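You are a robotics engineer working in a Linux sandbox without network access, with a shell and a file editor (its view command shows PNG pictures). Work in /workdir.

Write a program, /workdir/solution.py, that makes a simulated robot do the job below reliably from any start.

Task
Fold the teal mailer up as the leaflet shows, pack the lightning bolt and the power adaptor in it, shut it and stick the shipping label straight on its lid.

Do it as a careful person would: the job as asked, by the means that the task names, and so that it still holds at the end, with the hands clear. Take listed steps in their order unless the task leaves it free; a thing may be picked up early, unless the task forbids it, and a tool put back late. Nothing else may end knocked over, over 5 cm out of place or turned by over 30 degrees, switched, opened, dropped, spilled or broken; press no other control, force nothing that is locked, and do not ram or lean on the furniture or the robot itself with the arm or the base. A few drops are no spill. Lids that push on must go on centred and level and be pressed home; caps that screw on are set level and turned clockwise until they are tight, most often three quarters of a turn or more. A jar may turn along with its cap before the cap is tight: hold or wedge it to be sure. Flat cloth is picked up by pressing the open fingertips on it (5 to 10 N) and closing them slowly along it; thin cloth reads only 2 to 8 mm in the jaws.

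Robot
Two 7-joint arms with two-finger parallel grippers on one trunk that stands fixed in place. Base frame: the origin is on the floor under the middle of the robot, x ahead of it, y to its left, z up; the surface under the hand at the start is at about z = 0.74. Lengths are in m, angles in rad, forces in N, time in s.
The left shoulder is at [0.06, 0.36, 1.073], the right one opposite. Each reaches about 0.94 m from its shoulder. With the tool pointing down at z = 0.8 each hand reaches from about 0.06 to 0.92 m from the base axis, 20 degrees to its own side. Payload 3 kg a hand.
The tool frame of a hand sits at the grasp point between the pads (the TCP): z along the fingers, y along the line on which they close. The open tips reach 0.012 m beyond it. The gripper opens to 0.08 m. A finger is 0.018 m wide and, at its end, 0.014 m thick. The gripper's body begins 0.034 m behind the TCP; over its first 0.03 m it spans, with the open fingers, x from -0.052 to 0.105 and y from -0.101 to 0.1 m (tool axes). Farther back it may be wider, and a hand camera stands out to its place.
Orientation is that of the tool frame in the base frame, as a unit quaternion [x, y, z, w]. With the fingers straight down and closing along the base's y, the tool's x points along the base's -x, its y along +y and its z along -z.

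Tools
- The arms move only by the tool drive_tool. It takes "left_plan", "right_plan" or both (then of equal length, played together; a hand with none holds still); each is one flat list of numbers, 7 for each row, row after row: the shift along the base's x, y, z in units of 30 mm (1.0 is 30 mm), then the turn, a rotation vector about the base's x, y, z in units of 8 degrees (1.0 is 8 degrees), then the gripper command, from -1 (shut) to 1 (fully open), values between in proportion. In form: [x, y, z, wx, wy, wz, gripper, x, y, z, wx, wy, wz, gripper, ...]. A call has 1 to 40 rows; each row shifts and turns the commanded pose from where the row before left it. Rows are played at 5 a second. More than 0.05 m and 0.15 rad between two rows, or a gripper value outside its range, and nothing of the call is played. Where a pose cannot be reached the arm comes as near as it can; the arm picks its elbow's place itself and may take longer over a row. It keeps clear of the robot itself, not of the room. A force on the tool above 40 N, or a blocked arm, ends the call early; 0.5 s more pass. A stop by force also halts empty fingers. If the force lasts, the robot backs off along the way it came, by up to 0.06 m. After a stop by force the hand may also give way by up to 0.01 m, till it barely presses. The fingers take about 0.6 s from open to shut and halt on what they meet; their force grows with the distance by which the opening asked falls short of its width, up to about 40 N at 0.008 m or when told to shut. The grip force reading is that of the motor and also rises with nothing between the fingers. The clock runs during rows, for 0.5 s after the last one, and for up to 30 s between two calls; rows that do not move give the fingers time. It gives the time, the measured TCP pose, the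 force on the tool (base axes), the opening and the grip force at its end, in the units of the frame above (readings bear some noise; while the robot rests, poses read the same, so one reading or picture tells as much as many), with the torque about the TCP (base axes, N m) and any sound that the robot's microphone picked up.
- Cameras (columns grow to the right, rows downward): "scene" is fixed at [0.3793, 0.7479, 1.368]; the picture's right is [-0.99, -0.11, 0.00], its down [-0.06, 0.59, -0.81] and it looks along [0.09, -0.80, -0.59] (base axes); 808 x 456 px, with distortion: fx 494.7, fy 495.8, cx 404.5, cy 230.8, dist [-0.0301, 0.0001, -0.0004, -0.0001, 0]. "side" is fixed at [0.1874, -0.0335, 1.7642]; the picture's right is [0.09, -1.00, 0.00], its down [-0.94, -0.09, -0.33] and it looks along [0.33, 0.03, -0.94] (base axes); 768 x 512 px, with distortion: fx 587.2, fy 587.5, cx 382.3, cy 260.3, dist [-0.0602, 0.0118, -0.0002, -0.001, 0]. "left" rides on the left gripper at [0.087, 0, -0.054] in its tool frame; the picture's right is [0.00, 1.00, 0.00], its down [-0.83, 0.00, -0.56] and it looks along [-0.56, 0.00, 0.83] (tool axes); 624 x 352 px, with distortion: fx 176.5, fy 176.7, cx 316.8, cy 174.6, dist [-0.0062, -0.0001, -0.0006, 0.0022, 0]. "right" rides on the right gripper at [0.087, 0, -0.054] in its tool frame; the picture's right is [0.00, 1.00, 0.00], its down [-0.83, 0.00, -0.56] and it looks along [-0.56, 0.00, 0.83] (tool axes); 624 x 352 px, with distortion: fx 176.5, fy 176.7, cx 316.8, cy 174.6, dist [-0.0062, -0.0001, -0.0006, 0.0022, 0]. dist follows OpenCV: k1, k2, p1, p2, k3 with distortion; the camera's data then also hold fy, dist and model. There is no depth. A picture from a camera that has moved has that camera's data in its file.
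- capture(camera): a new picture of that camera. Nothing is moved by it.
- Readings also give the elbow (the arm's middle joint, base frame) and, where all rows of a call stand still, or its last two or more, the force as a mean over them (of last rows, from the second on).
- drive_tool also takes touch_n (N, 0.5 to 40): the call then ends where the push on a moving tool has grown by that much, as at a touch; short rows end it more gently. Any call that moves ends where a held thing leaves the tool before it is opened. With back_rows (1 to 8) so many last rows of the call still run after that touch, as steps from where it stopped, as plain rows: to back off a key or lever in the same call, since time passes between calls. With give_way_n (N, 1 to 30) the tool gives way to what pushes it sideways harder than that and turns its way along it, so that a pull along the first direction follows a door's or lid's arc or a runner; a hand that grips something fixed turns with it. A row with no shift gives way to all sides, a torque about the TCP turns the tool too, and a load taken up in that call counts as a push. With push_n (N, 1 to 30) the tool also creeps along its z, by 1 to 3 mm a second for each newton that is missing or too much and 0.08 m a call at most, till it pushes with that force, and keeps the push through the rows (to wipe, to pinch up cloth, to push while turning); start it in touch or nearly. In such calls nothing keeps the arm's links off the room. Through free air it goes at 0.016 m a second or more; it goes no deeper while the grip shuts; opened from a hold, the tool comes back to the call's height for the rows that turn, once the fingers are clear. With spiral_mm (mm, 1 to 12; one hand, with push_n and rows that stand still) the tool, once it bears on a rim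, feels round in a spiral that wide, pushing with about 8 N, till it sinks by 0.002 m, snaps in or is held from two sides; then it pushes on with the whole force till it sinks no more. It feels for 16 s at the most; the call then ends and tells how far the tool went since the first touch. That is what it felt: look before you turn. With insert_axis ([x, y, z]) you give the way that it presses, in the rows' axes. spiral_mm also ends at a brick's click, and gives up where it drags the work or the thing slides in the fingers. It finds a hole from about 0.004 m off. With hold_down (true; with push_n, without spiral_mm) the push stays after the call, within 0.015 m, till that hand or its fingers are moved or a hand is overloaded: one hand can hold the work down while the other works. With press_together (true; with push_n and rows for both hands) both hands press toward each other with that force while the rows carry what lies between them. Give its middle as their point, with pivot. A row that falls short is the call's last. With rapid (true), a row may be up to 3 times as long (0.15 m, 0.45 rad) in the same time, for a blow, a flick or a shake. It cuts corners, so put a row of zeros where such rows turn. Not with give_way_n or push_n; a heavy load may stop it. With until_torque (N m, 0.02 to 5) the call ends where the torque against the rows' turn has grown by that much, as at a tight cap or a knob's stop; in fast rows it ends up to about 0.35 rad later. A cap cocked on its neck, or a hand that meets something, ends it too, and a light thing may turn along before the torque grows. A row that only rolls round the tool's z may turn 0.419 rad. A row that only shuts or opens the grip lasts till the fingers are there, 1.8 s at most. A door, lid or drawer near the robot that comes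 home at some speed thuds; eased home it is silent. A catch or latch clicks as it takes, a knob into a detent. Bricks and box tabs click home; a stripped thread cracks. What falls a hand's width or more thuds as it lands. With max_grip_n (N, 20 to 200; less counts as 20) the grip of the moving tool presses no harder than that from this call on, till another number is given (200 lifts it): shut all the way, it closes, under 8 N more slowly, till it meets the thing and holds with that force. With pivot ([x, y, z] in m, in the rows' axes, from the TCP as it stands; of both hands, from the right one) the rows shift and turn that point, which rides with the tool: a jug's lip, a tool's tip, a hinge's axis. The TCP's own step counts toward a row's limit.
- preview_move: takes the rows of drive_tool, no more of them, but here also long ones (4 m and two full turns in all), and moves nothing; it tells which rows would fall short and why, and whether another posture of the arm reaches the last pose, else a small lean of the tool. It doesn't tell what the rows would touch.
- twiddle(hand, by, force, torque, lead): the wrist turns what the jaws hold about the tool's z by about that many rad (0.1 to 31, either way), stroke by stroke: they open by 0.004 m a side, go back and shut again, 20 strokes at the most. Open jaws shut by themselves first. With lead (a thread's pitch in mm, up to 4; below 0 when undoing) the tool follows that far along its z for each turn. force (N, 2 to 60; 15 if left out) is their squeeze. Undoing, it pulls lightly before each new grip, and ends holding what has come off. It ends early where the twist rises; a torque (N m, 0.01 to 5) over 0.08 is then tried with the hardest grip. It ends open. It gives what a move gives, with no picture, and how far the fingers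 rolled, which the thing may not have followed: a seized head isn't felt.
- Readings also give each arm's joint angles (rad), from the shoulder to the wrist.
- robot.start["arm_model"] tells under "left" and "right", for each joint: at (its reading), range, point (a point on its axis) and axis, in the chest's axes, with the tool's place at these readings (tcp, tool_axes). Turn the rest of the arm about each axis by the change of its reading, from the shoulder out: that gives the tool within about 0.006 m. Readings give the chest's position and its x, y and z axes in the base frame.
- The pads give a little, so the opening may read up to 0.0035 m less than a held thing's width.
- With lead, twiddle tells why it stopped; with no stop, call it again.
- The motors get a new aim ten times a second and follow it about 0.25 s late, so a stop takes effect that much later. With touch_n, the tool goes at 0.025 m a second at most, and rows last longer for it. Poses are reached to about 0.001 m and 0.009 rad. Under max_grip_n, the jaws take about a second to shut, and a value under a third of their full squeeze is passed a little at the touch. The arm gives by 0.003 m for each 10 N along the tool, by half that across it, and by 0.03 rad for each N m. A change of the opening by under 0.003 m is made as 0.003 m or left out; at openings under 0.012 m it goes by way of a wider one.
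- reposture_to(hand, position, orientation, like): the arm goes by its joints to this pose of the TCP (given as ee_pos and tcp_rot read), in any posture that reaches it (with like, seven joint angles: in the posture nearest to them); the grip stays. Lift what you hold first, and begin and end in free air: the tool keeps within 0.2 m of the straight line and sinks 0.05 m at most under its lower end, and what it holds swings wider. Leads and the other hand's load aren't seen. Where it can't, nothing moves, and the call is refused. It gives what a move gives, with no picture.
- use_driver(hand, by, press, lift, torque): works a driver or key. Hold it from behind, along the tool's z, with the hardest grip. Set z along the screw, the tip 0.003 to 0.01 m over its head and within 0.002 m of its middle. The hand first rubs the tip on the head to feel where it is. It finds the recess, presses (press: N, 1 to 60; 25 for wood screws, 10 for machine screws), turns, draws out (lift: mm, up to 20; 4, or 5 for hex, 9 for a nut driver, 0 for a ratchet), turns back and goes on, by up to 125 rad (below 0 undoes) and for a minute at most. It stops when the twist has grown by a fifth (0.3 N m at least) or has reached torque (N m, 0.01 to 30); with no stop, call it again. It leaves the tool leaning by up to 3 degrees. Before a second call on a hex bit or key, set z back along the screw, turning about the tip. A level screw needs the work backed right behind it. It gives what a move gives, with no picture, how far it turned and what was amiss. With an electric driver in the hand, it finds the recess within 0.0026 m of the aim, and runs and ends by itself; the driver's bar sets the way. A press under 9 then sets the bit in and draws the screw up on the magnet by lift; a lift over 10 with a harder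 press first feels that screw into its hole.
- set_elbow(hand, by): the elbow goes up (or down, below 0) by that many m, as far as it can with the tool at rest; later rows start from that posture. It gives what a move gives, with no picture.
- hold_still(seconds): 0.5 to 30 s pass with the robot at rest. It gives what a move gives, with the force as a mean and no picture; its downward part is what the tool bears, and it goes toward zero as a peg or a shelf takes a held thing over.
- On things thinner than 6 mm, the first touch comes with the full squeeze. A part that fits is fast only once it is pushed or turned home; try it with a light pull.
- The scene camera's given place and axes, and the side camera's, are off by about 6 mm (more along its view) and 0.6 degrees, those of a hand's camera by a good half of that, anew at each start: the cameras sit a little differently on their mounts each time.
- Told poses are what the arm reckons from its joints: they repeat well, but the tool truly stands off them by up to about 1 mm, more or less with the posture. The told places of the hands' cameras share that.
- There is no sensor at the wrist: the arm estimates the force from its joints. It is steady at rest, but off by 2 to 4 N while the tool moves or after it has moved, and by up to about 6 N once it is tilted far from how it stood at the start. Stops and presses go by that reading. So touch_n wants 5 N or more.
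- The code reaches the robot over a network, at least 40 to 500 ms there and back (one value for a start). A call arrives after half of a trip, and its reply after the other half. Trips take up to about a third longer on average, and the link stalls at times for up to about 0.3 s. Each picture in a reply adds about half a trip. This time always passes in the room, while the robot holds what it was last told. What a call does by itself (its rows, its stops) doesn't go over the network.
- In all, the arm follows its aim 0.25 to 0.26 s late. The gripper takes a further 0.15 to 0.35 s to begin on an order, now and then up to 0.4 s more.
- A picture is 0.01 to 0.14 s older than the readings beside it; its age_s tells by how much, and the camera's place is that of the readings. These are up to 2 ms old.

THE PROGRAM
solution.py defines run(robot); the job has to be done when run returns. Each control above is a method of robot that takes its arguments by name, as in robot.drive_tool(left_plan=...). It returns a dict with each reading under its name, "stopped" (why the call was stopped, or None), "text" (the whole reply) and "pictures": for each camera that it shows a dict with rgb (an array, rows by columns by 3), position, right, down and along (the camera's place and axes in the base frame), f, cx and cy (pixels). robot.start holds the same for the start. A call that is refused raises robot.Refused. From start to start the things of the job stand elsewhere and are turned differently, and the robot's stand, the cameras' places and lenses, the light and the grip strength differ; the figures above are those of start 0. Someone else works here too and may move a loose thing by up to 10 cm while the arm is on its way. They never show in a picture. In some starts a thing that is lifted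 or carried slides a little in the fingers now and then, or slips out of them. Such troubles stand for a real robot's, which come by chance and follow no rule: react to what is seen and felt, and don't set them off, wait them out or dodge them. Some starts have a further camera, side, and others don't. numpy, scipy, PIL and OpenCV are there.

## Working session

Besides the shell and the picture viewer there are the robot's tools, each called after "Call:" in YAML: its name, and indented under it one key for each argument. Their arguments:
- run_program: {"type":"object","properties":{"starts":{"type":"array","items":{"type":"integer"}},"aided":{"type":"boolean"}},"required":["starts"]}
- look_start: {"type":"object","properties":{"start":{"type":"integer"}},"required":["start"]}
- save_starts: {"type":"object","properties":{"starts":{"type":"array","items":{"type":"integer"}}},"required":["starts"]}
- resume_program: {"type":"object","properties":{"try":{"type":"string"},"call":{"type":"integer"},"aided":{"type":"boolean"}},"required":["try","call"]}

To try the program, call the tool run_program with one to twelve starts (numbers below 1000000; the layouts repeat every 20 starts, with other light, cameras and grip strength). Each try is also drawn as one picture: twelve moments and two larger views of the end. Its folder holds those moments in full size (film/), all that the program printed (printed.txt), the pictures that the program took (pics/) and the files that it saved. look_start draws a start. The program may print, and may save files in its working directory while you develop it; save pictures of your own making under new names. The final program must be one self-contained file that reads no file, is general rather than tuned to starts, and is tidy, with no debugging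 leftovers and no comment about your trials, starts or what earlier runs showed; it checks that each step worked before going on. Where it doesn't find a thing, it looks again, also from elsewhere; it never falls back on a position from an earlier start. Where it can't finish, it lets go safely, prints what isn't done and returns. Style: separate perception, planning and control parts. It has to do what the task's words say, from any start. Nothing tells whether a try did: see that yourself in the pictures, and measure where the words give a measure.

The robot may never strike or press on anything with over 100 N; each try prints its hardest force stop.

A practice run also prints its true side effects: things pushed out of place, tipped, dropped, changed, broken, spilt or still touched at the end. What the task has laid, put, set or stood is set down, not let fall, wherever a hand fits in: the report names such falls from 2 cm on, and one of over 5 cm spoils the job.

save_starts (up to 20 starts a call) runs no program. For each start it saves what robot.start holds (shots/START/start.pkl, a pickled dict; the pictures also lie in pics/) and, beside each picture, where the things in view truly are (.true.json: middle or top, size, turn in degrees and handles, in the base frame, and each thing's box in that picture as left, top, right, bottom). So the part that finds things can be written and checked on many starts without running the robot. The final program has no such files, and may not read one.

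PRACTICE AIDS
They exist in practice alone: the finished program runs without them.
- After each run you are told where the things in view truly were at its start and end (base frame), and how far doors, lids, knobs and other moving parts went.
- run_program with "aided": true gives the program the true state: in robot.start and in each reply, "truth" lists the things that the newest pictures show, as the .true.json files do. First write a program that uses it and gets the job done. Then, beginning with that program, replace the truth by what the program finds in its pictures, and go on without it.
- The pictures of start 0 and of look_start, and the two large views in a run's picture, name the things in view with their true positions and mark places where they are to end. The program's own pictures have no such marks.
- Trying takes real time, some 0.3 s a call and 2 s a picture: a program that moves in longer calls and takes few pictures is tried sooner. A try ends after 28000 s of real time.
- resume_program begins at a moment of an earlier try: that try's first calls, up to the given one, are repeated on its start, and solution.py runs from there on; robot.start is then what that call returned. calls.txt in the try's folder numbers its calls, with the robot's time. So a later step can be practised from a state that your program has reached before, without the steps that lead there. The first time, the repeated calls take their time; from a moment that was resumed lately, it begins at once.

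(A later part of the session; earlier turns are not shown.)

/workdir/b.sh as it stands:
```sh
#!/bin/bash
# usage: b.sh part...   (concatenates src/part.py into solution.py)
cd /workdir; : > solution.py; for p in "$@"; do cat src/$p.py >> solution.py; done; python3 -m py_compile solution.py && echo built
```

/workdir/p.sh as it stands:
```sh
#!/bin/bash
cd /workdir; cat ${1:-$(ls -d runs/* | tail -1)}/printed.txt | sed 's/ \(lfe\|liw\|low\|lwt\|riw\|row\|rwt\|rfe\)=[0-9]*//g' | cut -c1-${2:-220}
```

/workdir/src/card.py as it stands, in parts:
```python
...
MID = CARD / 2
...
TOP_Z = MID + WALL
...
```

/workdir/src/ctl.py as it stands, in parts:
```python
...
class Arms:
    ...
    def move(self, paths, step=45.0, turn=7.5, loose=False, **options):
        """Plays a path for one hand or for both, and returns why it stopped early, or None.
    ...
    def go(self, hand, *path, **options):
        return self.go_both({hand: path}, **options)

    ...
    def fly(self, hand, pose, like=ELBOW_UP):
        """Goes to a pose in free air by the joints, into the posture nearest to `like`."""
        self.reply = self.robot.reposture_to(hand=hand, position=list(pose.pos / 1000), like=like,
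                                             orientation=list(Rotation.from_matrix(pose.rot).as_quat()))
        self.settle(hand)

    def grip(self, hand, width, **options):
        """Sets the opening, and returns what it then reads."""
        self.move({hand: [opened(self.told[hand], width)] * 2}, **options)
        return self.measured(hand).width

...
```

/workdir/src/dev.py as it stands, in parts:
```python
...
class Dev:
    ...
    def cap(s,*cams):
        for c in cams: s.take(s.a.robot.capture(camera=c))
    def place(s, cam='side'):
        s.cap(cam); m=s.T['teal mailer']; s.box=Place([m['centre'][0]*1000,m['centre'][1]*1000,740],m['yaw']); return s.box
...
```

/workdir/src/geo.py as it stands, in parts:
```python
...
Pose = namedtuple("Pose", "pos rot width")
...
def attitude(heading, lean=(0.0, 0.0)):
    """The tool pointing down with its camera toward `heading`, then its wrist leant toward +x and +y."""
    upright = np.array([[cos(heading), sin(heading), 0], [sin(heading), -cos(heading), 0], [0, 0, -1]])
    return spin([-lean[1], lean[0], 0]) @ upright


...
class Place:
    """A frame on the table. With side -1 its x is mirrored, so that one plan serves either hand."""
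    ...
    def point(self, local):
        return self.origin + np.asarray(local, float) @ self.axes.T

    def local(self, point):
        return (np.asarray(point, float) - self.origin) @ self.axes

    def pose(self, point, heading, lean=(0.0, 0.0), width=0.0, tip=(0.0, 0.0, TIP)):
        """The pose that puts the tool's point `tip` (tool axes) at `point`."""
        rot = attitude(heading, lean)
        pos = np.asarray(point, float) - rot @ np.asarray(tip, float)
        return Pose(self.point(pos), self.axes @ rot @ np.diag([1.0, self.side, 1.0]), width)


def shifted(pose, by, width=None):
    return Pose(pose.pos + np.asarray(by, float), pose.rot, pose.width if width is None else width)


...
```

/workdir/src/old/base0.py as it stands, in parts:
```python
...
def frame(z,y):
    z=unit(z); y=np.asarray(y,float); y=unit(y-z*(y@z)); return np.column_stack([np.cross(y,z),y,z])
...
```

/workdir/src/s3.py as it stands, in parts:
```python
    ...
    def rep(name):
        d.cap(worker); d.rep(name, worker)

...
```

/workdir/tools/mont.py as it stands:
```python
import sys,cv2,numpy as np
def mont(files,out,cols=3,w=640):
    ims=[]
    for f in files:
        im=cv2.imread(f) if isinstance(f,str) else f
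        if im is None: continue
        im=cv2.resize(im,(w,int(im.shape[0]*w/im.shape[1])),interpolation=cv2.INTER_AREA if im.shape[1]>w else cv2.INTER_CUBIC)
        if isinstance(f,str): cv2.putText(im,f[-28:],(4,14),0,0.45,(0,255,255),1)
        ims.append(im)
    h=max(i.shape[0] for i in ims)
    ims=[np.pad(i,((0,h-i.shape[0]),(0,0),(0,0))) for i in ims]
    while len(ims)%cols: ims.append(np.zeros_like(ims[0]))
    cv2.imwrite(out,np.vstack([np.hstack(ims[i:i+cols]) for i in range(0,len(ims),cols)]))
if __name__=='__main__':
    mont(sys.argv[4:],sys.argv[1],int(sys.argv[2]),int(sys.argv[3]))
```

Call:
resume_program:
  try: "060_start16"
  call: 245
  aided: true

```text
start 16: the program ran to its end; ended at 737 s after 23 calls; force stops 0; side effects: order label is still touched; picture: runs/063_start16/film.png
truly, at the start (base frame, m): teal mailer middle [0.423, 0.002, 0.741], turned -82.0 degrees; lightning bolt middle [0.537, 0.267, 0.748], turned -145.0 degrees; teal mailer inside top [0.427, 0.002, 0.743], turned -82.0 degrees; power adaptor middle [0.549, 0.404, 0.751], turned 160.0 degrees; shipping label middle [0.602, -0.355, 0.815], turned -65.0 degrees; label feeder middle [0.637, -0.339, 0.777], turned -65.0 degrees; teal mailer left lid wing middle [0.582, 0.13, 0.741], turned to 0.0 degrees (shut 90.0, open 0.0); teal mailer right back ear middle [0.525, -0.1, 0.741], turned to 0.0 degrees (shut 90.0, open 0.0); teal mailer right inner wall middle [0.45, -0.191, 0.741], turned to 0.0 degrees (shut 90.0, open 0.0); teal mailer right wall top middle [0.445, -0.157, 0.741], turned to 0.0 degrees (shut 90.0, open 0.0); teal mailer left back ear middle [0.493, 0.127, 0.741], turned to 0.0 degrees (shut 90.0, open 0.0); teal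 mailer right lid wing middle [0.611, -0.079, 0.741], turned to 0.0 degrees (shut 90.0, open 0.0); teal mailer right outer wall middle [0.44, -0.122, 0.741], turned to -0.0 degrees (shut 90.0, open 0.0); teal mailer left inner wall middle [0.397, 0.194, 0.741], turned to 0.0 degrees (shut 90.0, open 0.0); pink neon reel middle [0.875, 0.38, 0.758], turned 12.0 degrees; teal mailer left wall top middle [0.401, 0.16, 0.741], turned to 0.0 degrees (shut 90.0, open 0.0)
truly, at the end (base frame, m): teal mailer middle [0.426, 0.011, 0.741], turned -89.0 degrees; lightning bolt middle [0.428, 0.033, 0.751], turned -44.0 degrees; power adaptor middle [0.424, -0.026, 0.754], turned -180.0 degrees; shipping label middle [0.602, -0.355, 0.814], turned -65.0 degrees; label feeder middle [0.637, -0.339, 0.778], turned -65.0 degrees; knurled silver nut middle [0.47, -0.7, 0.747], turned -90.0 degrees; gold frame middle [0.595, -0.71, 0.757], turned -90.0 degrees; knurled silver nut middle [0.41, -0.688, 0.747], turned -90.0 degrees; teal mailer left wall top middle [0.425, 0.101, 0.805], turned to 86.3 degrees (shut 90.0, open 0.0); teal mailer left outer wall middle [0.425, 0.104, 0.773], turned to 89.6 degrees (shut 90.0, open 0.0); teal mailer left inner wall middle [0.425, 0.097, 0.774], turned to 93.0 degrees (shut 90.0, open 0.0); teal mailer left lid wing middle [0.426, 0.091, 0.779], turned to 94.5 degrees (shut 90.0, open 0.0); teal mailer right outer wall middle [0.428, -0.083, 0.773], turned to 89.6 degrees (shut 90.0, open 0.0); teal mailer right wall top middle [0.428, -0.08, 0.805], turned to 89.2 degrees (shut 90.0, open 0.0); teal mailer right inner wall middle [0.428, -0.076, 0.774], turned to 90.2 degrees (shut 90.0, open 0.0); teal mailer right lid wing middle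 [0.428, -0.07, 0.779], turned to 92.8 degrees (shut 90.0, open 0.0)
truly, parts that move: teal mailer left lid wing turns from 90 (shut) to 0 (open) degrees: 0 at the start, 0 to 94.8 on the way, 94.5 at the end; teal mailer right back ear turns from 90 (shut) to 0 (open) degrees: 0 at the start, 0 to 0 on the way, 0 at the end; teal mailer right inner wall turns from 90 (shut) to 0 (open) degrees: 0 at the start, 0 to 90.2 on the way, 90.2 at the end; teal mailer right wall top turns from 90 (shut) to 0 (open) degrees: 0 at the start, 0 to 89.2 on the way, 89.2 at the end; teal mailer left back ear turns from 90 (shut) to 0 (open) degrees: 0 at the start, 0 to 0 on the way, 0 at the end; teal mailer right lid wing turns from 90 (shut) to 0 (open) degrees: 0 at the start, 0 to 93 on the way, 92.8 at the end; teal mailer right outer wall turns from 90 (shut) to 0 (open) degrees: -0 at the start, -0 to 89.6 on the way, 89.6 at the end; teal mailer left inner wall turns from 90 (shut) to 0 (open) degrees: 0 at the start, 0 to 93 on the way, 93 at the end
704 tucked: r[ -1.  -13.4  90. ] w68.1 F[-0.5 -3.4  9.4] box[-1. -1.  1.] -89/0 bw=91 fw=90 liw=93 llw=94 low=90 lwt=86 l=60 riw=90 rlw=93 rwt=89 tf=117
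706 (163, -6, 68): r[ -1.1 -14.6  88.4] w68.1 F[ 1.9 -3.7 12. ] box[-1. -1.  1.] -89/0 bw=91 fw=90 liw=93 llw=94 low=90 lwt=86 l=65 riw=90 rlw=93 rwt=89 tf=115
708 (169, -2, 68): r[ -1.1 -15.   88.4] w68.6 F[ 0.2 -3.2 14.1] box[-1. -1.  2.] -89/0 bw=91 fw=90 liw=93 llw=94 low=90 lwt=86 l=69 riw=90 rlw=93 rwt=89 tf=113
710 (175, 3, 80): r[ -0.2 -18.9  84. ] w79.8 F[-1.9  0.1  4.3] box[0. 0. 1.] -89/0 bw=91 fw=90 liw=93 llw=94 lwt=86 l=82 riw=90 rlw=93 row=90 rwt=89 tf=97
711 (182, 6, 80): r[ -0.5 -18.5  83.5] w79.8 F[-1.2  0.4  7.9] box[0. 0. 1.] -89/0 bw=91 fw=89 liw=93 llw=94 low=90 lwt=86 l=86 riw=90 rlw=93 rwt=89 tf=93
716 pressed: r[ -0.2 -35.1  74.3] w0.0 F[ 1.9 -2.2 11.1] box[-1. -1.  1.] -89/0 bw=91 fw=89 liw=93 llw=94 lwt=86 l=91 riw=90 rlw=93 row=90 rwt=89 tf=88
720 away: r[  0.2 -35.2 201.9] w0.0 F[-1.4 -1.9 -0.2] box[-1. -1.  1.] -89/0 bw=91 fw=89 liw=93 llw=94 lwt=86 l=91 riw=90 rlw=93 row=90 rwt=89 tf=88
{'name': 'shipping label', 'centre': [0.602, -0.355, 0.815], 'size': [0.06, 0.09, 0.0], 'yaw': -65.0, 'tilt': 0, 'foot_top_z': [0.814, 0.816]}
{'name': 'label feeder', 'centre': [0.637, -0.339, 0.777], 'size': [0.12, 0.118, 0.075], 'yaw': -65.0, 'tilt': 0, 'foot_top_z': [0.74, 0.815]}
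732 a: r[  0.6 -60.2  72.2] w79.6 F[-0.7 -1.5 -0.7] J[-0.1  0.1  0.   2.4 -0.   0.6 -0.5] box[-406.   -5.  -74.] -89/0 liw=93 llw=94 low=90 lwt=86 riw=90 rlw=93 row=90 rwt=89
TROUBLE the right hand fell short of its pose
left_joint angles: [2.361, 0.942, -2.257, 2.806, 0.749, 1.175, -2.068] | right_joint angles: [-0.384, 0.3, 0.222, 2.471, -0.136, 0.332, -2.035] | right joints allow a turn about the tool's z of: [4.887, -2.269] | stops so far: 4, the hardest at 40 N
736 trouble: l[-714.6   88.3  186.3] w0.0 F[-0.  -0.1 -0.5] J[ 2.4  0.9 -2.3  2.8  0.7  1.2 -2.1] r[ 37.6 -84.    8.7] w80.0 F[10.   4.2 32.4] J[-0.4  0.3  0.2  2.5 -0.1  0.3 -2. ] box[-406.   -5.  -74.] -89/0 liw=93 llw=94 low=90 lwt=86 riw=90 rlw=93 row=90 rwt=89
```

```bash
cd /workdir; ./p.sh "" 400| head -8; python3 tools/mont.py view/m.png 2 900 $(ls runs/063*/pics/*right.png); tail -12 runs/063*/calls.txt
```

```text
704 tucked: r[ -1.  -13.4  90. ] w68.1 F[-0.5 -3.4  9.4] box[-1. -1.  1.] -89/0 bw=91 fw=90 llw=94 l=60 rlw=93 tf=117
706 (163, -6, 68): r[ -1.1 -14.6  88.4] w68.1 F[ 1.9 -3.7 12. ] box[-1. -1.  1.] -89/0 bw=91 fw=90 llw=94 l=65 rlw=93 tf=115
708 (169, -2, 68): r[ -1.1 -15.   88.4] w68.6 F[ 0.2 -3.2 14.1] box[-1. -1.  2.] -89/0 bw=91 fw=90 llw=94 l=69 rlw=93 tf=113
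710 (175, 3, 80): r[ -0.2 -18.9  84. ] w79.8 F[-1.9  0.1  4.3] box[0. 0. 1.] -89/0 bw=91 fw=90 llw=94 l=82 rlw=93 tf=97
711 (182, 6, 80): r[ -0.5 -18.5  83.5] w79.8 F[-1.2  0.4  7.9] box[0. 0. 1.] -89/0 bw=91 fw=89 llw=94 l=86 rlw=93 tf=93
716 pressed: r[ -0.2 -35.1  74.3] w0.0 F[ 1.9 -2.2 11.1] box[-1. -1.  1.] -89/0 bw=91 fw=89 llw=94 l=91 rlw=93 tf=88
720 away: r[  0.2 -35.2 201.9] w0.0 F[-1.4 -1.9 -0.2] box[-1. -1.  1.] -89/0 bw=91 fw=89 llw=94 l=91 rlw=93 tf=88
{'name': 'shipping label', 'centre': [0.602, -0.355, 0.815], 'size': [0.06, 0.09, 0.0], 'yaw': -65.0, 'tilt': 0, 'foot_top_z': [0.814, 0.816]}
257 716.3 s drive_tool
258 718.5 s drive_tool
259 720.2 s drive_tool
260 720.7 s capture
261 722.2 s drive_tool
262 722.7 s capture
263 728.0 s reposture_to
264 728.5 s capture
265 729.3 s capture
266 732.4 s drive_tool
267 732.9 s capture
268 736.5 s drive_tool
```

View /workdir/view/m.png

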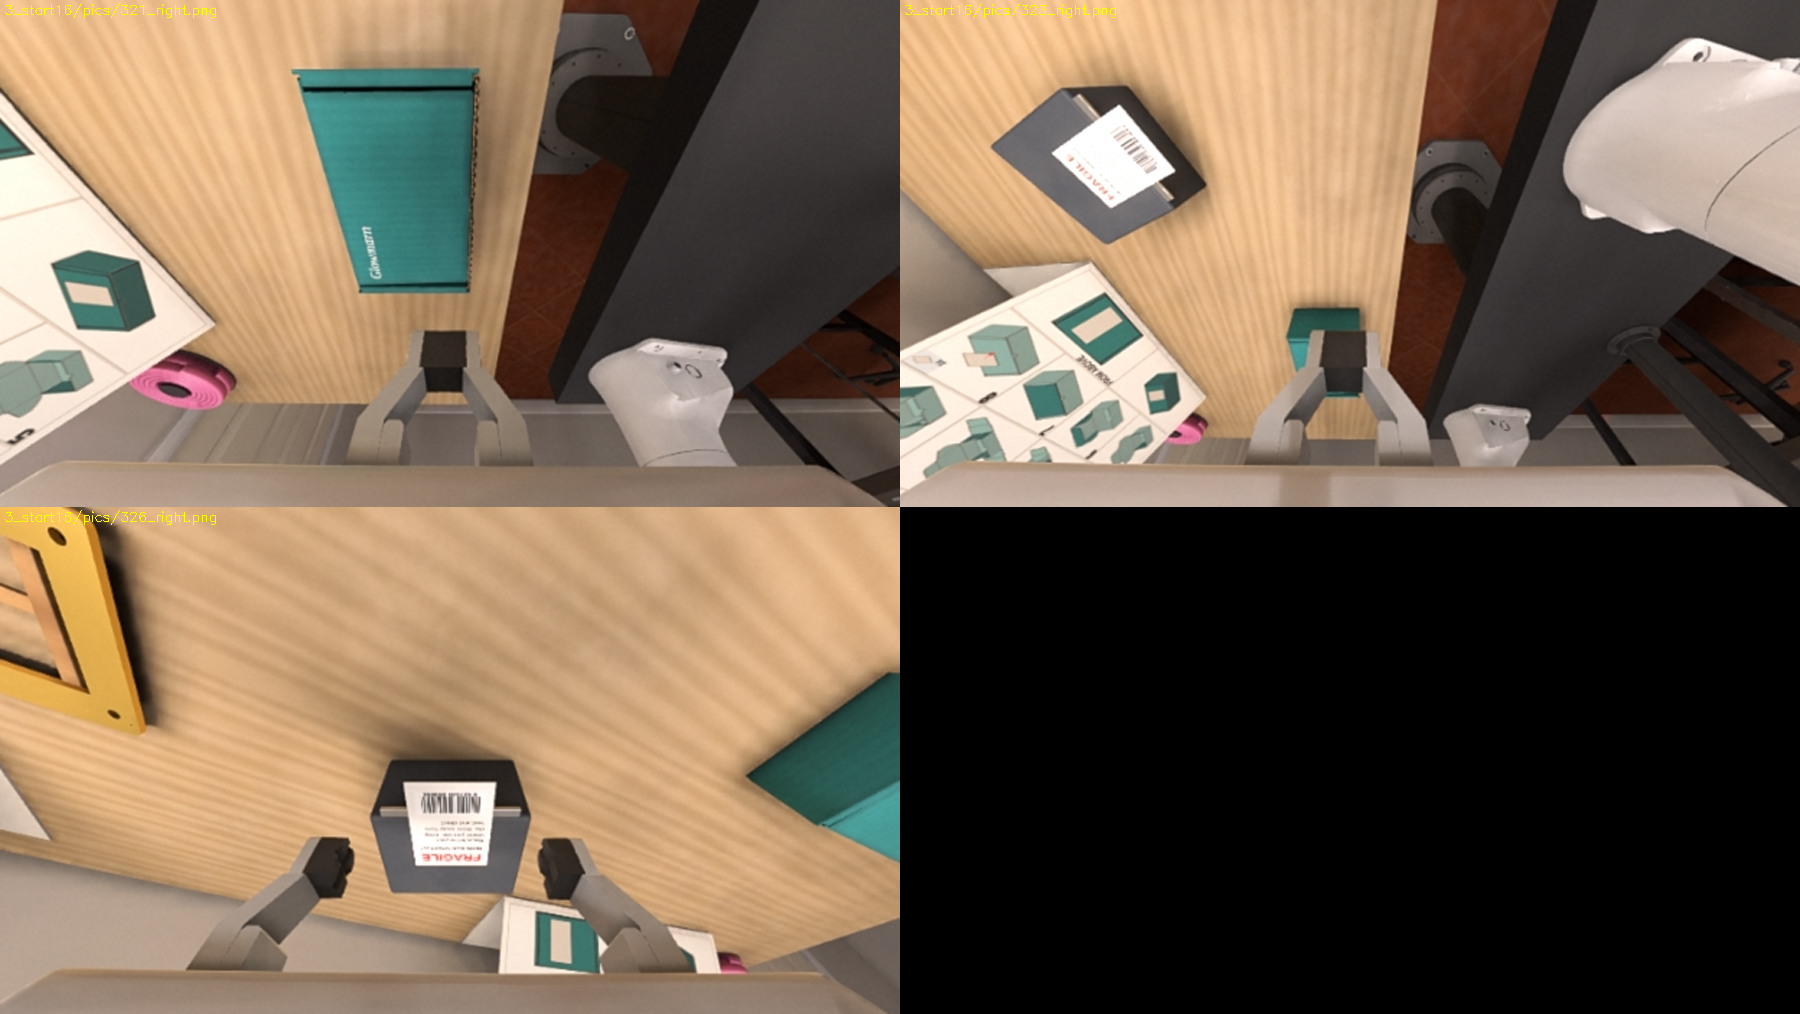

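```bash
cd /workdir; ls view pics | head -50; python3 - <<'E'
import cv2,numpy as np
a=cv2.imread('runs/063_start16/pics/323_right.png')[150:330,0:230]
b=cv2.imread('runs/057_start16/pics/254_scene.png')[70:310,460:700]
c=cv2.imread('runs/063_start16/pics/326_right.png')[165:275,250:380]
a=cv2.resize(a,None,fx=4,fy=4,interpolation=cv2.INTER_CUBIC); b=cv2.resize(b,None,fx=3,fy=3,interpolation=cv2.INTER_CUBIC)
cv2.imwrite('view/m.png',np.hstack([a,b]))
E
```

```text
pics:

view:
a.png
m.png
```

View /workdir/view/m.png

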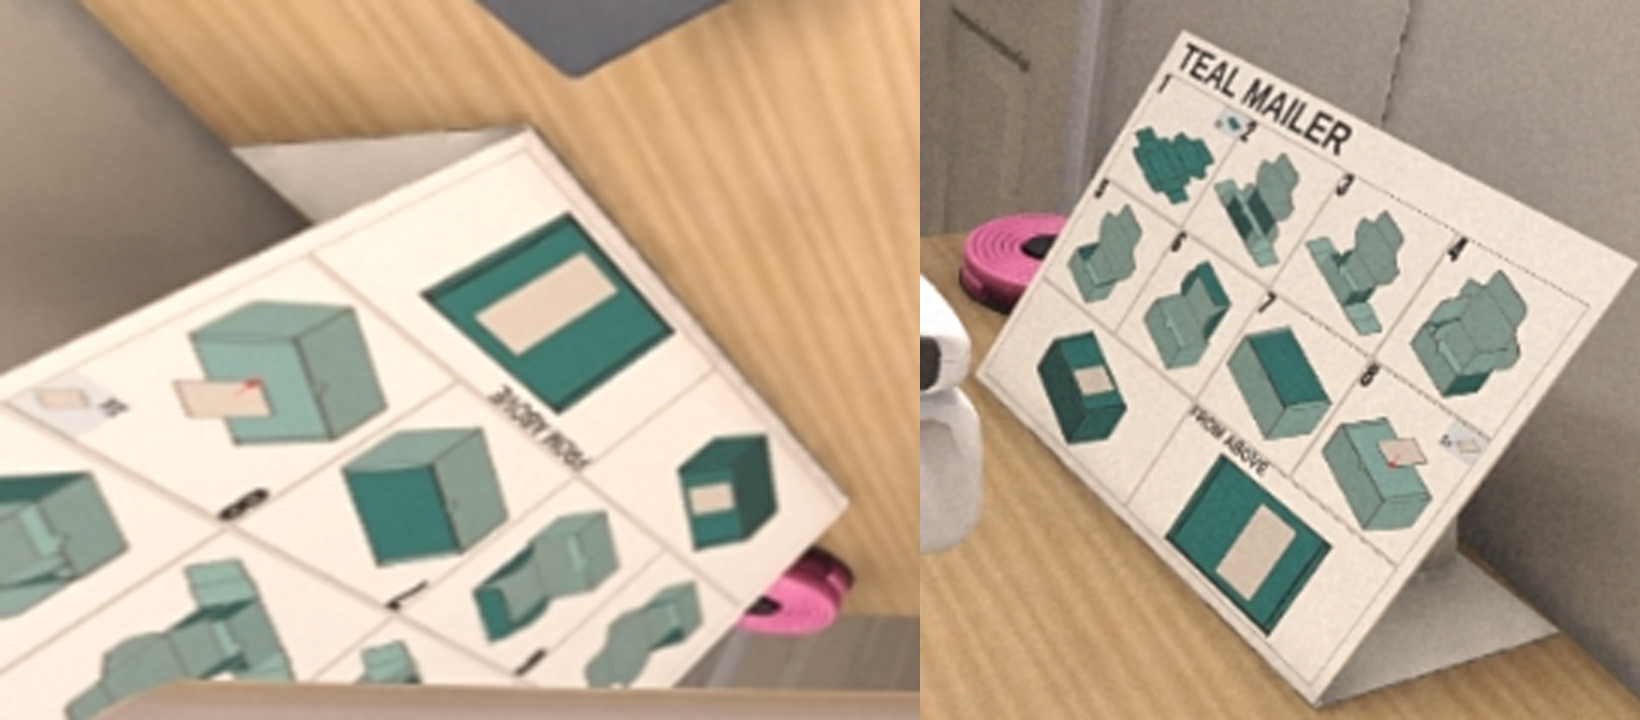

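```bash
cd /workdir; cat > src/s5.py <<'E'

LABEL = (60.0, 90.0)
PITCH = 40.0


def label_pinch(frame, y, z, width, pitch=PITCH, x=0.0):
    """From the front, sloping down by `pitch`, with the fingertips at y and z."""
    return frame.pose((x, y, z), 0, (0, pitch - 90), width)


def take_label(arms, feeder, d):
    there = label_pinch(feeder, -29, 3.5, 40)
    arms.fly("right", label_pinch(feeder, -70, 130, 40), [0.0, 0.7, 0.9, 2.6, -1.85, 0.9, 0.65]); d.rep('flown', 'right')
    arms.go("right", shifted(there, -50 * there.rot[:, 2]), 12.0, there); d.cap('right'); d.rep('there', 'right')
    print(arms.grip("right", 0)); d.cap('right', 'left'); d.rep('pinched', 'right'); print(d.T.get('shipping label'))
    for y, z in ((-20, 28), (-8, 53), (0, 78), (0, 110)):
        print(arms.move({"right": [label_pinch(feeder, y, z, 0)]}, step=4.0, loose=True)); d.cap('right', 'left'); d.rep(z, 'right'); print(d.T.get('shipping label'))
E
cat > src/x5.py <<'E'

def main(a,d):
    d.cap('side')
    t=d.T['shipping label']
    F=Place(np.array(t['centre'])*1000,t['yaw']); d.box=F; d.J=True
    a.fly('left',Pose(np.array([560.,-60,930]),attitude(90,(0,40)),80))
    a.go('left',F.pose((-190,10,40),180,(-50,0),80))
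    take_label(a,F,d)
E
./b.sh geo card ctl dev s0 s2 s3 s4 s5 x5
```

```text
built
```

Call:
resume_program:
  try: "063_start16"
  call: 265
  aided: true

```text
start 16: the program ran to its end; ended at 766 s after 21 calls; force stops 0; side effects: order label is still touched; picture: runs/064_start16/film.png
truly, at the start (base frame, m): teal mailer middle [0.423, 0.002, 0.741], turned -82.0 degrees; lightning bolt middle [0.537, 0.267, 0.748], turned -145.0 degrees; teal mailer inside top [0.427, 0.002, 0.743], turned -82.0 degrees; power adaptor middle [0.549, 0.404, 0.751], turned 160.0 degrees; shipping label middle [0.602, -0.355, 0.815], turned -65.0 degrees; label feeder middle [0.637, -0.339, 0.777], turned -65.0 degrees; teal mailer left lid wing middle [0.582, 0.13, 0.741], turned to 0.0 degrees (shut 90.0, open 0.0); teal mailer right back ear middle [0.525, -0.1, 0.741], turned to 0.0 degrees (shut 90.0, open 0.0); teal mailer right inner wall middle [0.45, -0.191, 0.741], turned to 0.0 degrees (shut 90.0, open 0.0); teal mailer right wall top middle [0.445, -0.157, 0.741], turned to 0.0 degrees (shut 90.0, open 0.0); teal mailer left back ear middle [0.493, 0.127, 0.741], turned to 0.0 degrees (shut 90.0, open 0.0); teal mailer right lid wing middle [0.611, -0.079, 0.741], turned to 0.0 degrees (shut 90.0, open 0.0); teal mailer right outer wall middle [0.44, -0.122, 0.741], turned to -0.0 degrees (shut 90.0, open 0.0); teal mailer left inner wall middle [0.397, 0.194, 0.741], turned to 0.0 degrees (shut 90.0, open 0.0); pink neon reel middle [0.875, 0.38, 0.758], turned 12.0 degrees; teal mailer left wall top middle [0.401, 0.16, 0.741], turned to 0.0 degrees (shut 90.0, open 0.0)
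truly, at the end (base frame, m): teal mailer middle [0.426, 0.011, 0.741], turned -89.0 degrees; shipping label middle [0.624, -0.345, 0.9], turned -65.0 degrees; teal mailer right wall top middle [0.428, -0.08, 0.805], turned to 89.2 degrees (shut 90.0, open 0.0); teal mailer right outer wall middle [0.428, -0.083, 0.773], turned to 89.6 degrees (shut 90.0, open 0.0); teal mailer right lid wing middle [0.428, -0.07, 0.779], turned to 92.8 degrees (shut 90.0, open 0.0); label feeder middle [0.638, -0.338, 0.777], turned -65.0 degrees; teal mailer back wall middle [0.482, 0.011, 0.773], turned to 91.1 degrees (shut 90.0, open 0.0); teal mailer lid middle [0.427, 0.011, 0.802], turned to 91.3 degrees (shut 90.0, open 0.0); teal mailer tuck flap middle [0.372, 0.01, 0.772], turned to 88.3 degrees (shut 90.0, open 0.0); teal mailer front wall middle [0.369, 0.01, 0.773], turned to 89.3 degrees (shut 90.0, open 0.0); teal mailer left wall top middle [0.425, 0.101, 0.805], turned to 86.3 degrees (shut 90.0, open 0.0); teal mailer left inner wall middle [0.425, 0.097, 0.774], turned to 93.0 degrees (shut 90.0, open 0.0); teal mailer left outer wall middle [0.425, 0.104, 0.773], turned to 89.6 degrees (shut 90.0, open 0.0); mailer leaflet middle [0.862, 0.035, 0.873], turned -84.0 degrees; gold frame middle [0.595, -0.71, 0.757], turned -90.0 degrees; knurled silver nut middle [0.47, -0.7, 0.747], turned -90.0 degrees
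truly, parts that move: teal mailer left lid wing turns from 90 (shut) to 0 (open) degrees: 0 at the start, 0 to 94.8 on the way, 94.5 at the end; teal mailer right back ear turns from 90 (shut) to 0 (open) degrees: 0 at the start, 0 to 0 on the way, 0 at the end; teal mailer right inner wall turns from 90 (shut) to 0 (open) degrees: 0 at the start, 0 to 90.2 on the way, 90.2 at the end; teal mailer right wall top turns from 90 (shut) to 0 (open) degrees: 0 at the start, 0 to 89.2 on the way, 89.2 at the end; teal mailer left back ear turns from 90 (shut) to 0 (open) degrees: 0 at the start, 0 to 0 on the way, 0 at the end; teal mailer right lid wing turns from 90 (shut) to 0 (open) degrees: 0 at the start, 0 to 93 on the way, 92.8 at the end; teal mailer right outer wall turns from 90 (shut) to 0 (open) degrees: -0 at the start, -0 to 89.6 on the way, 89.6 at the end; teal mailer left inner wall turns from 90 (shut) to 0 (open) degrees: 0 at the start, 0 to 93 on the way, 93 at the end
744 flown: r[  0.2 -79.2 137.9] w0.0 F[-0.9  1.9  2.2] J[-1.7  0.7  1.4  2.4 -2.7 -0.   0.1] box[-406.   -5.  -74.] -89/0 bw=91 fw=89 liw=93 llw=94 lwt=86 l=91 riw=90 rlw=93 row=90 rwt=89 tf=88
746 there: r[ -0.2 -39.1  11.1] w40.0 F[ 0.9 -0.5  2.4] J[-1.6  1.2  1.1  2.3 -2.6  0.3 -0.4] box[-406.   -5.  -74.] -89/0 bw=91 fw=89 liw=93 llw=94 lwt=86 l=91 riw=90 rlw=93 row=90 rwt=89 tf=88
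0.8
749 pinched: r[ -0.2 -39.2  18.4] w0.8 F[ 5.2 -2.9 18.7] J[-1.6  1.2  1.1  2.3 -2.6  0.3 -0.4] box[-406.   -5.  -74.] -89/0 bw=91 fw=89 liw=93 llw=94 lwt=86 l=91 riw=90 rlw=93 row=90 rwt=89 tf=88
{'name': 'shipping label', 'centre': [0.607, -0.353, 0.823], 'size': [0.06, 0.09, 0.0], 'yaw': -65.0, 'tilt': 2, 'foot_top_z': [0.815, 0.832]}
None
753 28: r[  0.4 -29.7  36. ] w0.3 F[ 0.  -0.9  1.7] J[-1.5  1.2  1.1  2.3 -2.5  0.2 -0.4] box[-406.   -5.  -74.] -89/0 bw=91 fw=89 liw=93 llw=94 low=90 lwt=86 l=91 rlw=93 row=90 rwt=89 tf=88
{'name': 'shipping label', 'centre': [0.614, -0.35, 0.832], 'size': [0.06, 0.09, 0.0], 'yaw': -65.0, 'tilt': 21, 'foot_top_z': [0.815, 0.85]}
None
756 53: r[  0.5 -17.7  60.9] w0.3 F[ 0.3 -1.1  0.8] J[-1.5  1.1  1.2  2.3 -2.5  0.2 -0.4] box[-406.   -5.  -74.] -89/0 bw=91 fw=89 liw=93 llw=94 low=90 lwt=86 l=91 rlw=93 row=90 rwt=89 tf=88
{'name': 'shipping label', 'centre': [0.619, -0.348, 0.845], 'size': [0.06, 0.09, 0.0], 'yaw': -65.0, 'tilt': 42, 'foot_top_z': [0.815, 0.875]}
None
760 78: r[ 0.2 -9.9 86.2] w0.3 F[ 4.2 -1.7  0.5] J[-1.5  1.   1.2  2.3 -2.4  0.2 -0.4] box[-406.   -5.  -74.] -89/0 bw=91 fw=89 liw=93 llw=94 low=90 lwt=86 l=91 rlw=93 row=90 rwt=89 tf=88
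{'name': 'shipping label', 'centre': [0.624, -0.345, 0.868], 'size': [0.06, 0.09, 0.0], 'yaw': -65.0, 'tilt': 46, 'foot_top_z': [0.837, 0.9]}
None
764 110: r[  0.  -10.2 117.8] w0.3 F[ 1.   0.1 -0.4] J[-1.5  0.9  1.3  2.3 -2.3  0.1 -0.4] box[-406.   -5.  -74.] -89/0 bw=91 fw=89 liw=93 llw=94 low=90 lwt=86 l=91 rlw=93 row=90 rwt=89 tf=88
{'name': 'shipping label', 'centre': [0.624, -0.345, 0.9], 'size': [0.06, 0.09, 0.0], 'yaw': -65.0, 'tilt': 46, 'foot_top_z': [0.868, 0.931]}
```

```bash
cd /workdir; ./p.sh "" 250; cat > tools/crop.py <<'E'
import sys,cv2,numpy as np
# crop.py cols scale x0 y0 x1 y1 files
cols,sc=int(sys.argv[1]),float(sys.argv[2]); x0,y0,x1,y1=map(int,sys.argv[3:7]); ims=[]
for f in sys.argv[7:]:
    im=cv2.resize(cv2.imread(f)[y0:y1,x0:x1],None,fx=sc,fy=sc,interpolation=cv2.INTER_CUBIC); cv2.putText(im,f.split('/')[-1],(4,14),0,0.5,(0,255,255),1); ims.append(im)
while len(ims)%cols: ims.append(ims[0]*0)
cv2.imwrite('/workdir/view/m.png',np.vstack([np.hstack(ims[i:i+cols]) for i in range(0,len(ims),cols)]))
E
python3 tools/crop.py 4 1.4 160 20 480 280 $(ls runs/064*/pics/*right.png runs/064*/pics/*left.png)
```

```text
744 flown: r[  0.2 -79.2 137.9] w0.0 F[-0.9  1.9  2.2] J[-1.7  0.7  1.4  2.4 -2.7 -0.   0.1] box[-406.   -5.  -74.] -89/0 bw=91 fw=89 llw=94 l=91 rlw=93 tf=88
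746 there: r[ -0.2 -39.1  11.1] w40.0 F[ 0.9 -0.5  2.4] J[-1.6  1.2  1.1  2.3 -2.6  0.3 -0.4] box[-406.   -5.  -74.] -89/0 bw=91 fw=89 llw=94 l=91 rlw=93 tf=88
0.8
749 pinched: r[ -0.2 -39.2  18.4] w0.8 F[ 5.2 -2.9 18.7] J[-1.6  1.2  1.1  2.3 -2.6  0.3 -0.4] box[-406.   -5.  -74.] -89/0 bw=91 fw=89 llw=94 l=91 rlw=93 tf=88
{'name': 'shipping label', 'centre': [0.607, -0.353, 0.823], 'size': [0.06, 0.09, 0.0], 'yaw': -65.0, 'tilt': 2, 'foot_top_z': [0.815, 0.832]}
None
753 28: r[  0.4 -29.7  36. ] w0.3 F[ 0.  -0.9  1.7] J[-1.5  1.2  1.1  2.3 -2.5  0.2 -0.4] box[-406.   -5.  -74.] -89/0 bw=91 fw=89 llw=94 l=91 rlw=93 tf=88
{'name': 'shipping label', 'centre': [0.614, -0.35, 0.832], 'size': [0.06, 0.09, 0.0], 'yaw': -65.0, 'tilt': 21, 'foot_top_z': [0.815, 0.85]}
None
756 53: r[  0.5 -17.7  60.9] w0.3 F[ 0.3 -1.1  0.8] J[-1.5  1.1  1.2  2.3 -2.5  0.2 -0.4] box[-406.   -5.  -74.] -89/0 bw=91 fw=89 llw=94 l=91 rlw=93 tf=88
{'name': 'shipping label', 'centre': [0.619, -0.348, 0.845], 'size': [0.06, 0.09, 0.0], 'yaw': -65.0, 'tilt': 42, 'foot_top_z': [0.815, 0.875]}
None
760 78: r[ 0.2 -9.9 86.2] w0.3 F[ 4.2 -1.7  0.5] J[-1.5  1.   1.2  2.3 -2.4  0.2 -0.4] box[-406.   -5.  -74.] -89/0 bw=91 fw=89 llw=94 l=91 rlw=93 tf=88
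{'name': 'shipping label', 'centre': [0.624, -0.345, 0.868], 'size': [0.06, 0.09, 0.0], 'yaw': -65.0, 'tilt': 46, 'foot_top_z': [0.837, 0.9]}
None
764 110: r[  0.  -10.2 117.8] w0.3 F[ 1.   0.1 -0.4] J[-1.5  0.9  1.3  2.3 -2.3  0.1 -0.4] box[-406.   -5.  -74.] -89/0 bw=91 fw=89 llw=94 l=91 rlw=93 tf=88
{'name': 'shipping label', 'centre': [0.624, -0.345, 0.9], 'size': [0.06, 0.09, 0.0], 'yaw': -65.0, 'tilt': 46, 'foot_top_z': [0.868, 0.931]}
```

View /workdir/view/m.png

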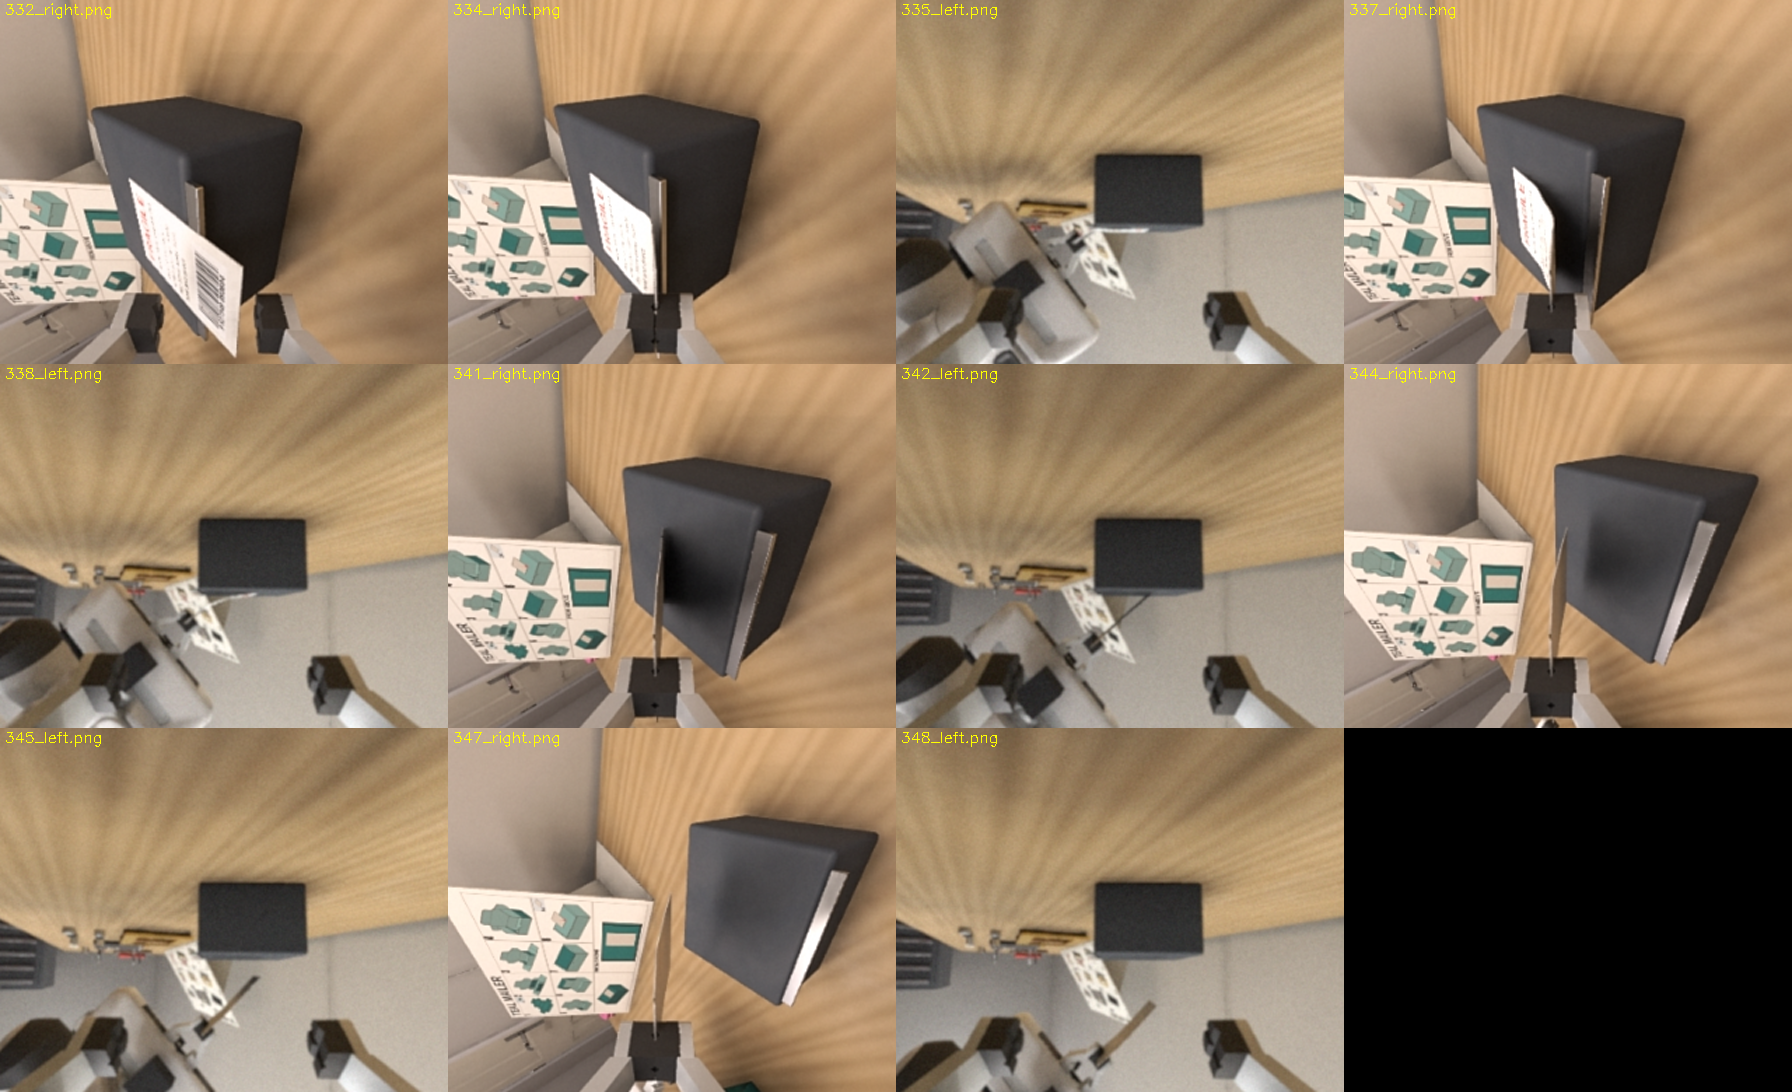

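```bash
cd /workdir; cat > src/s5.py <<'E'

LABEL = (60.0, 90.0)
PITCH = 40.0


def label_pinch(frame, y, z, width, pitch=PITCH):
    """From the front, sloping down by `pitch`, with the fingertips at y and z."""
    return frame.pose((0, y, z), 0, (0, pitch - 90), width)


def lrep(d, name, *cams):
    d.cap(*cams); d.rep(name, 'right'); t = d.T.get('shipping label')
    if t: print('    label', d.box.local(np.array(t['centre']) * 1000), t['yaw'], t['tilt'], np.array(t['foot_top_z']) * 1000 - d.box.origin[2])


def take_label(arms, feeder, d):
    there = label_pinch(feeder, -26, 10, 54)
    arms.fly("right", label_pinch(feeder, -70, 130, 54), [0.0, 0.7, 0.9, 2.6, -1.85, 0.9, 0.65]); d.rep('flown', 'right')
    arms.go("right", shifted(there, -50 * there.rot[:, 2]), 12.0, there)
    print(arms.grip("right", 0)); lrep(d, 'pinched', 'right')
    arms.go("right", *[label_pinch(feeder, y, z, 0) for y, z in ((-20, 28), (-8, 53), (0, 78), (0, 110))], step=5.0, loose=True)
    lrep(d, 'peeled', 'right')


def lay_label(arms, spot, d):
    arms.go("right", label_pinch(spot, -8, 110, 0), 10.0, label_pinch(spot, -8, 62, 0), loose=True); lrep(d, 'above', 'left')
    for y, z in ((-8, 54), (-12, 48), (-19, 36), (-24, 24), (-26, 17)):
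        arms.go("right", label_pinch(spot, y, z, 0), step=2, loose=True); lrep(d, z, 'left')
    for y, z, w in ((-24, 21, 10), (-34, 21, 10), (-44, 21, 10), (-64, 25, 10)):
        arms.go("right", label_pinch(spot, y, z, w), step=2, loose=True); lrep(d, (y, z), 'left')
E
cat > src/x5.py <<'E'

def main(a,d):
    B=d.place()
    t=d.T['shipping label']
    F=Place(np.array(t['centre'])*1000,t['yaw']); d.box=F; d.J=True
    take_label(a,F,d)
    S=Place(B.point((23,1,TOP_Z+MID)),B.yaw); d.box=S
    a.go('left',S.pose((-260,0,120),180,(-50,0),80),S.pose((-150,0,40),180,(-50,0),80))
    lay_label(a,S,d)
E
./b.sh geo card ctl dev s0 s2 s3 s4 s5 x5; sed -i 's/\\|rfe\\)/\\|rfe\\|lbe\\|rbe\\)/' p.sh
```

```text
built
```

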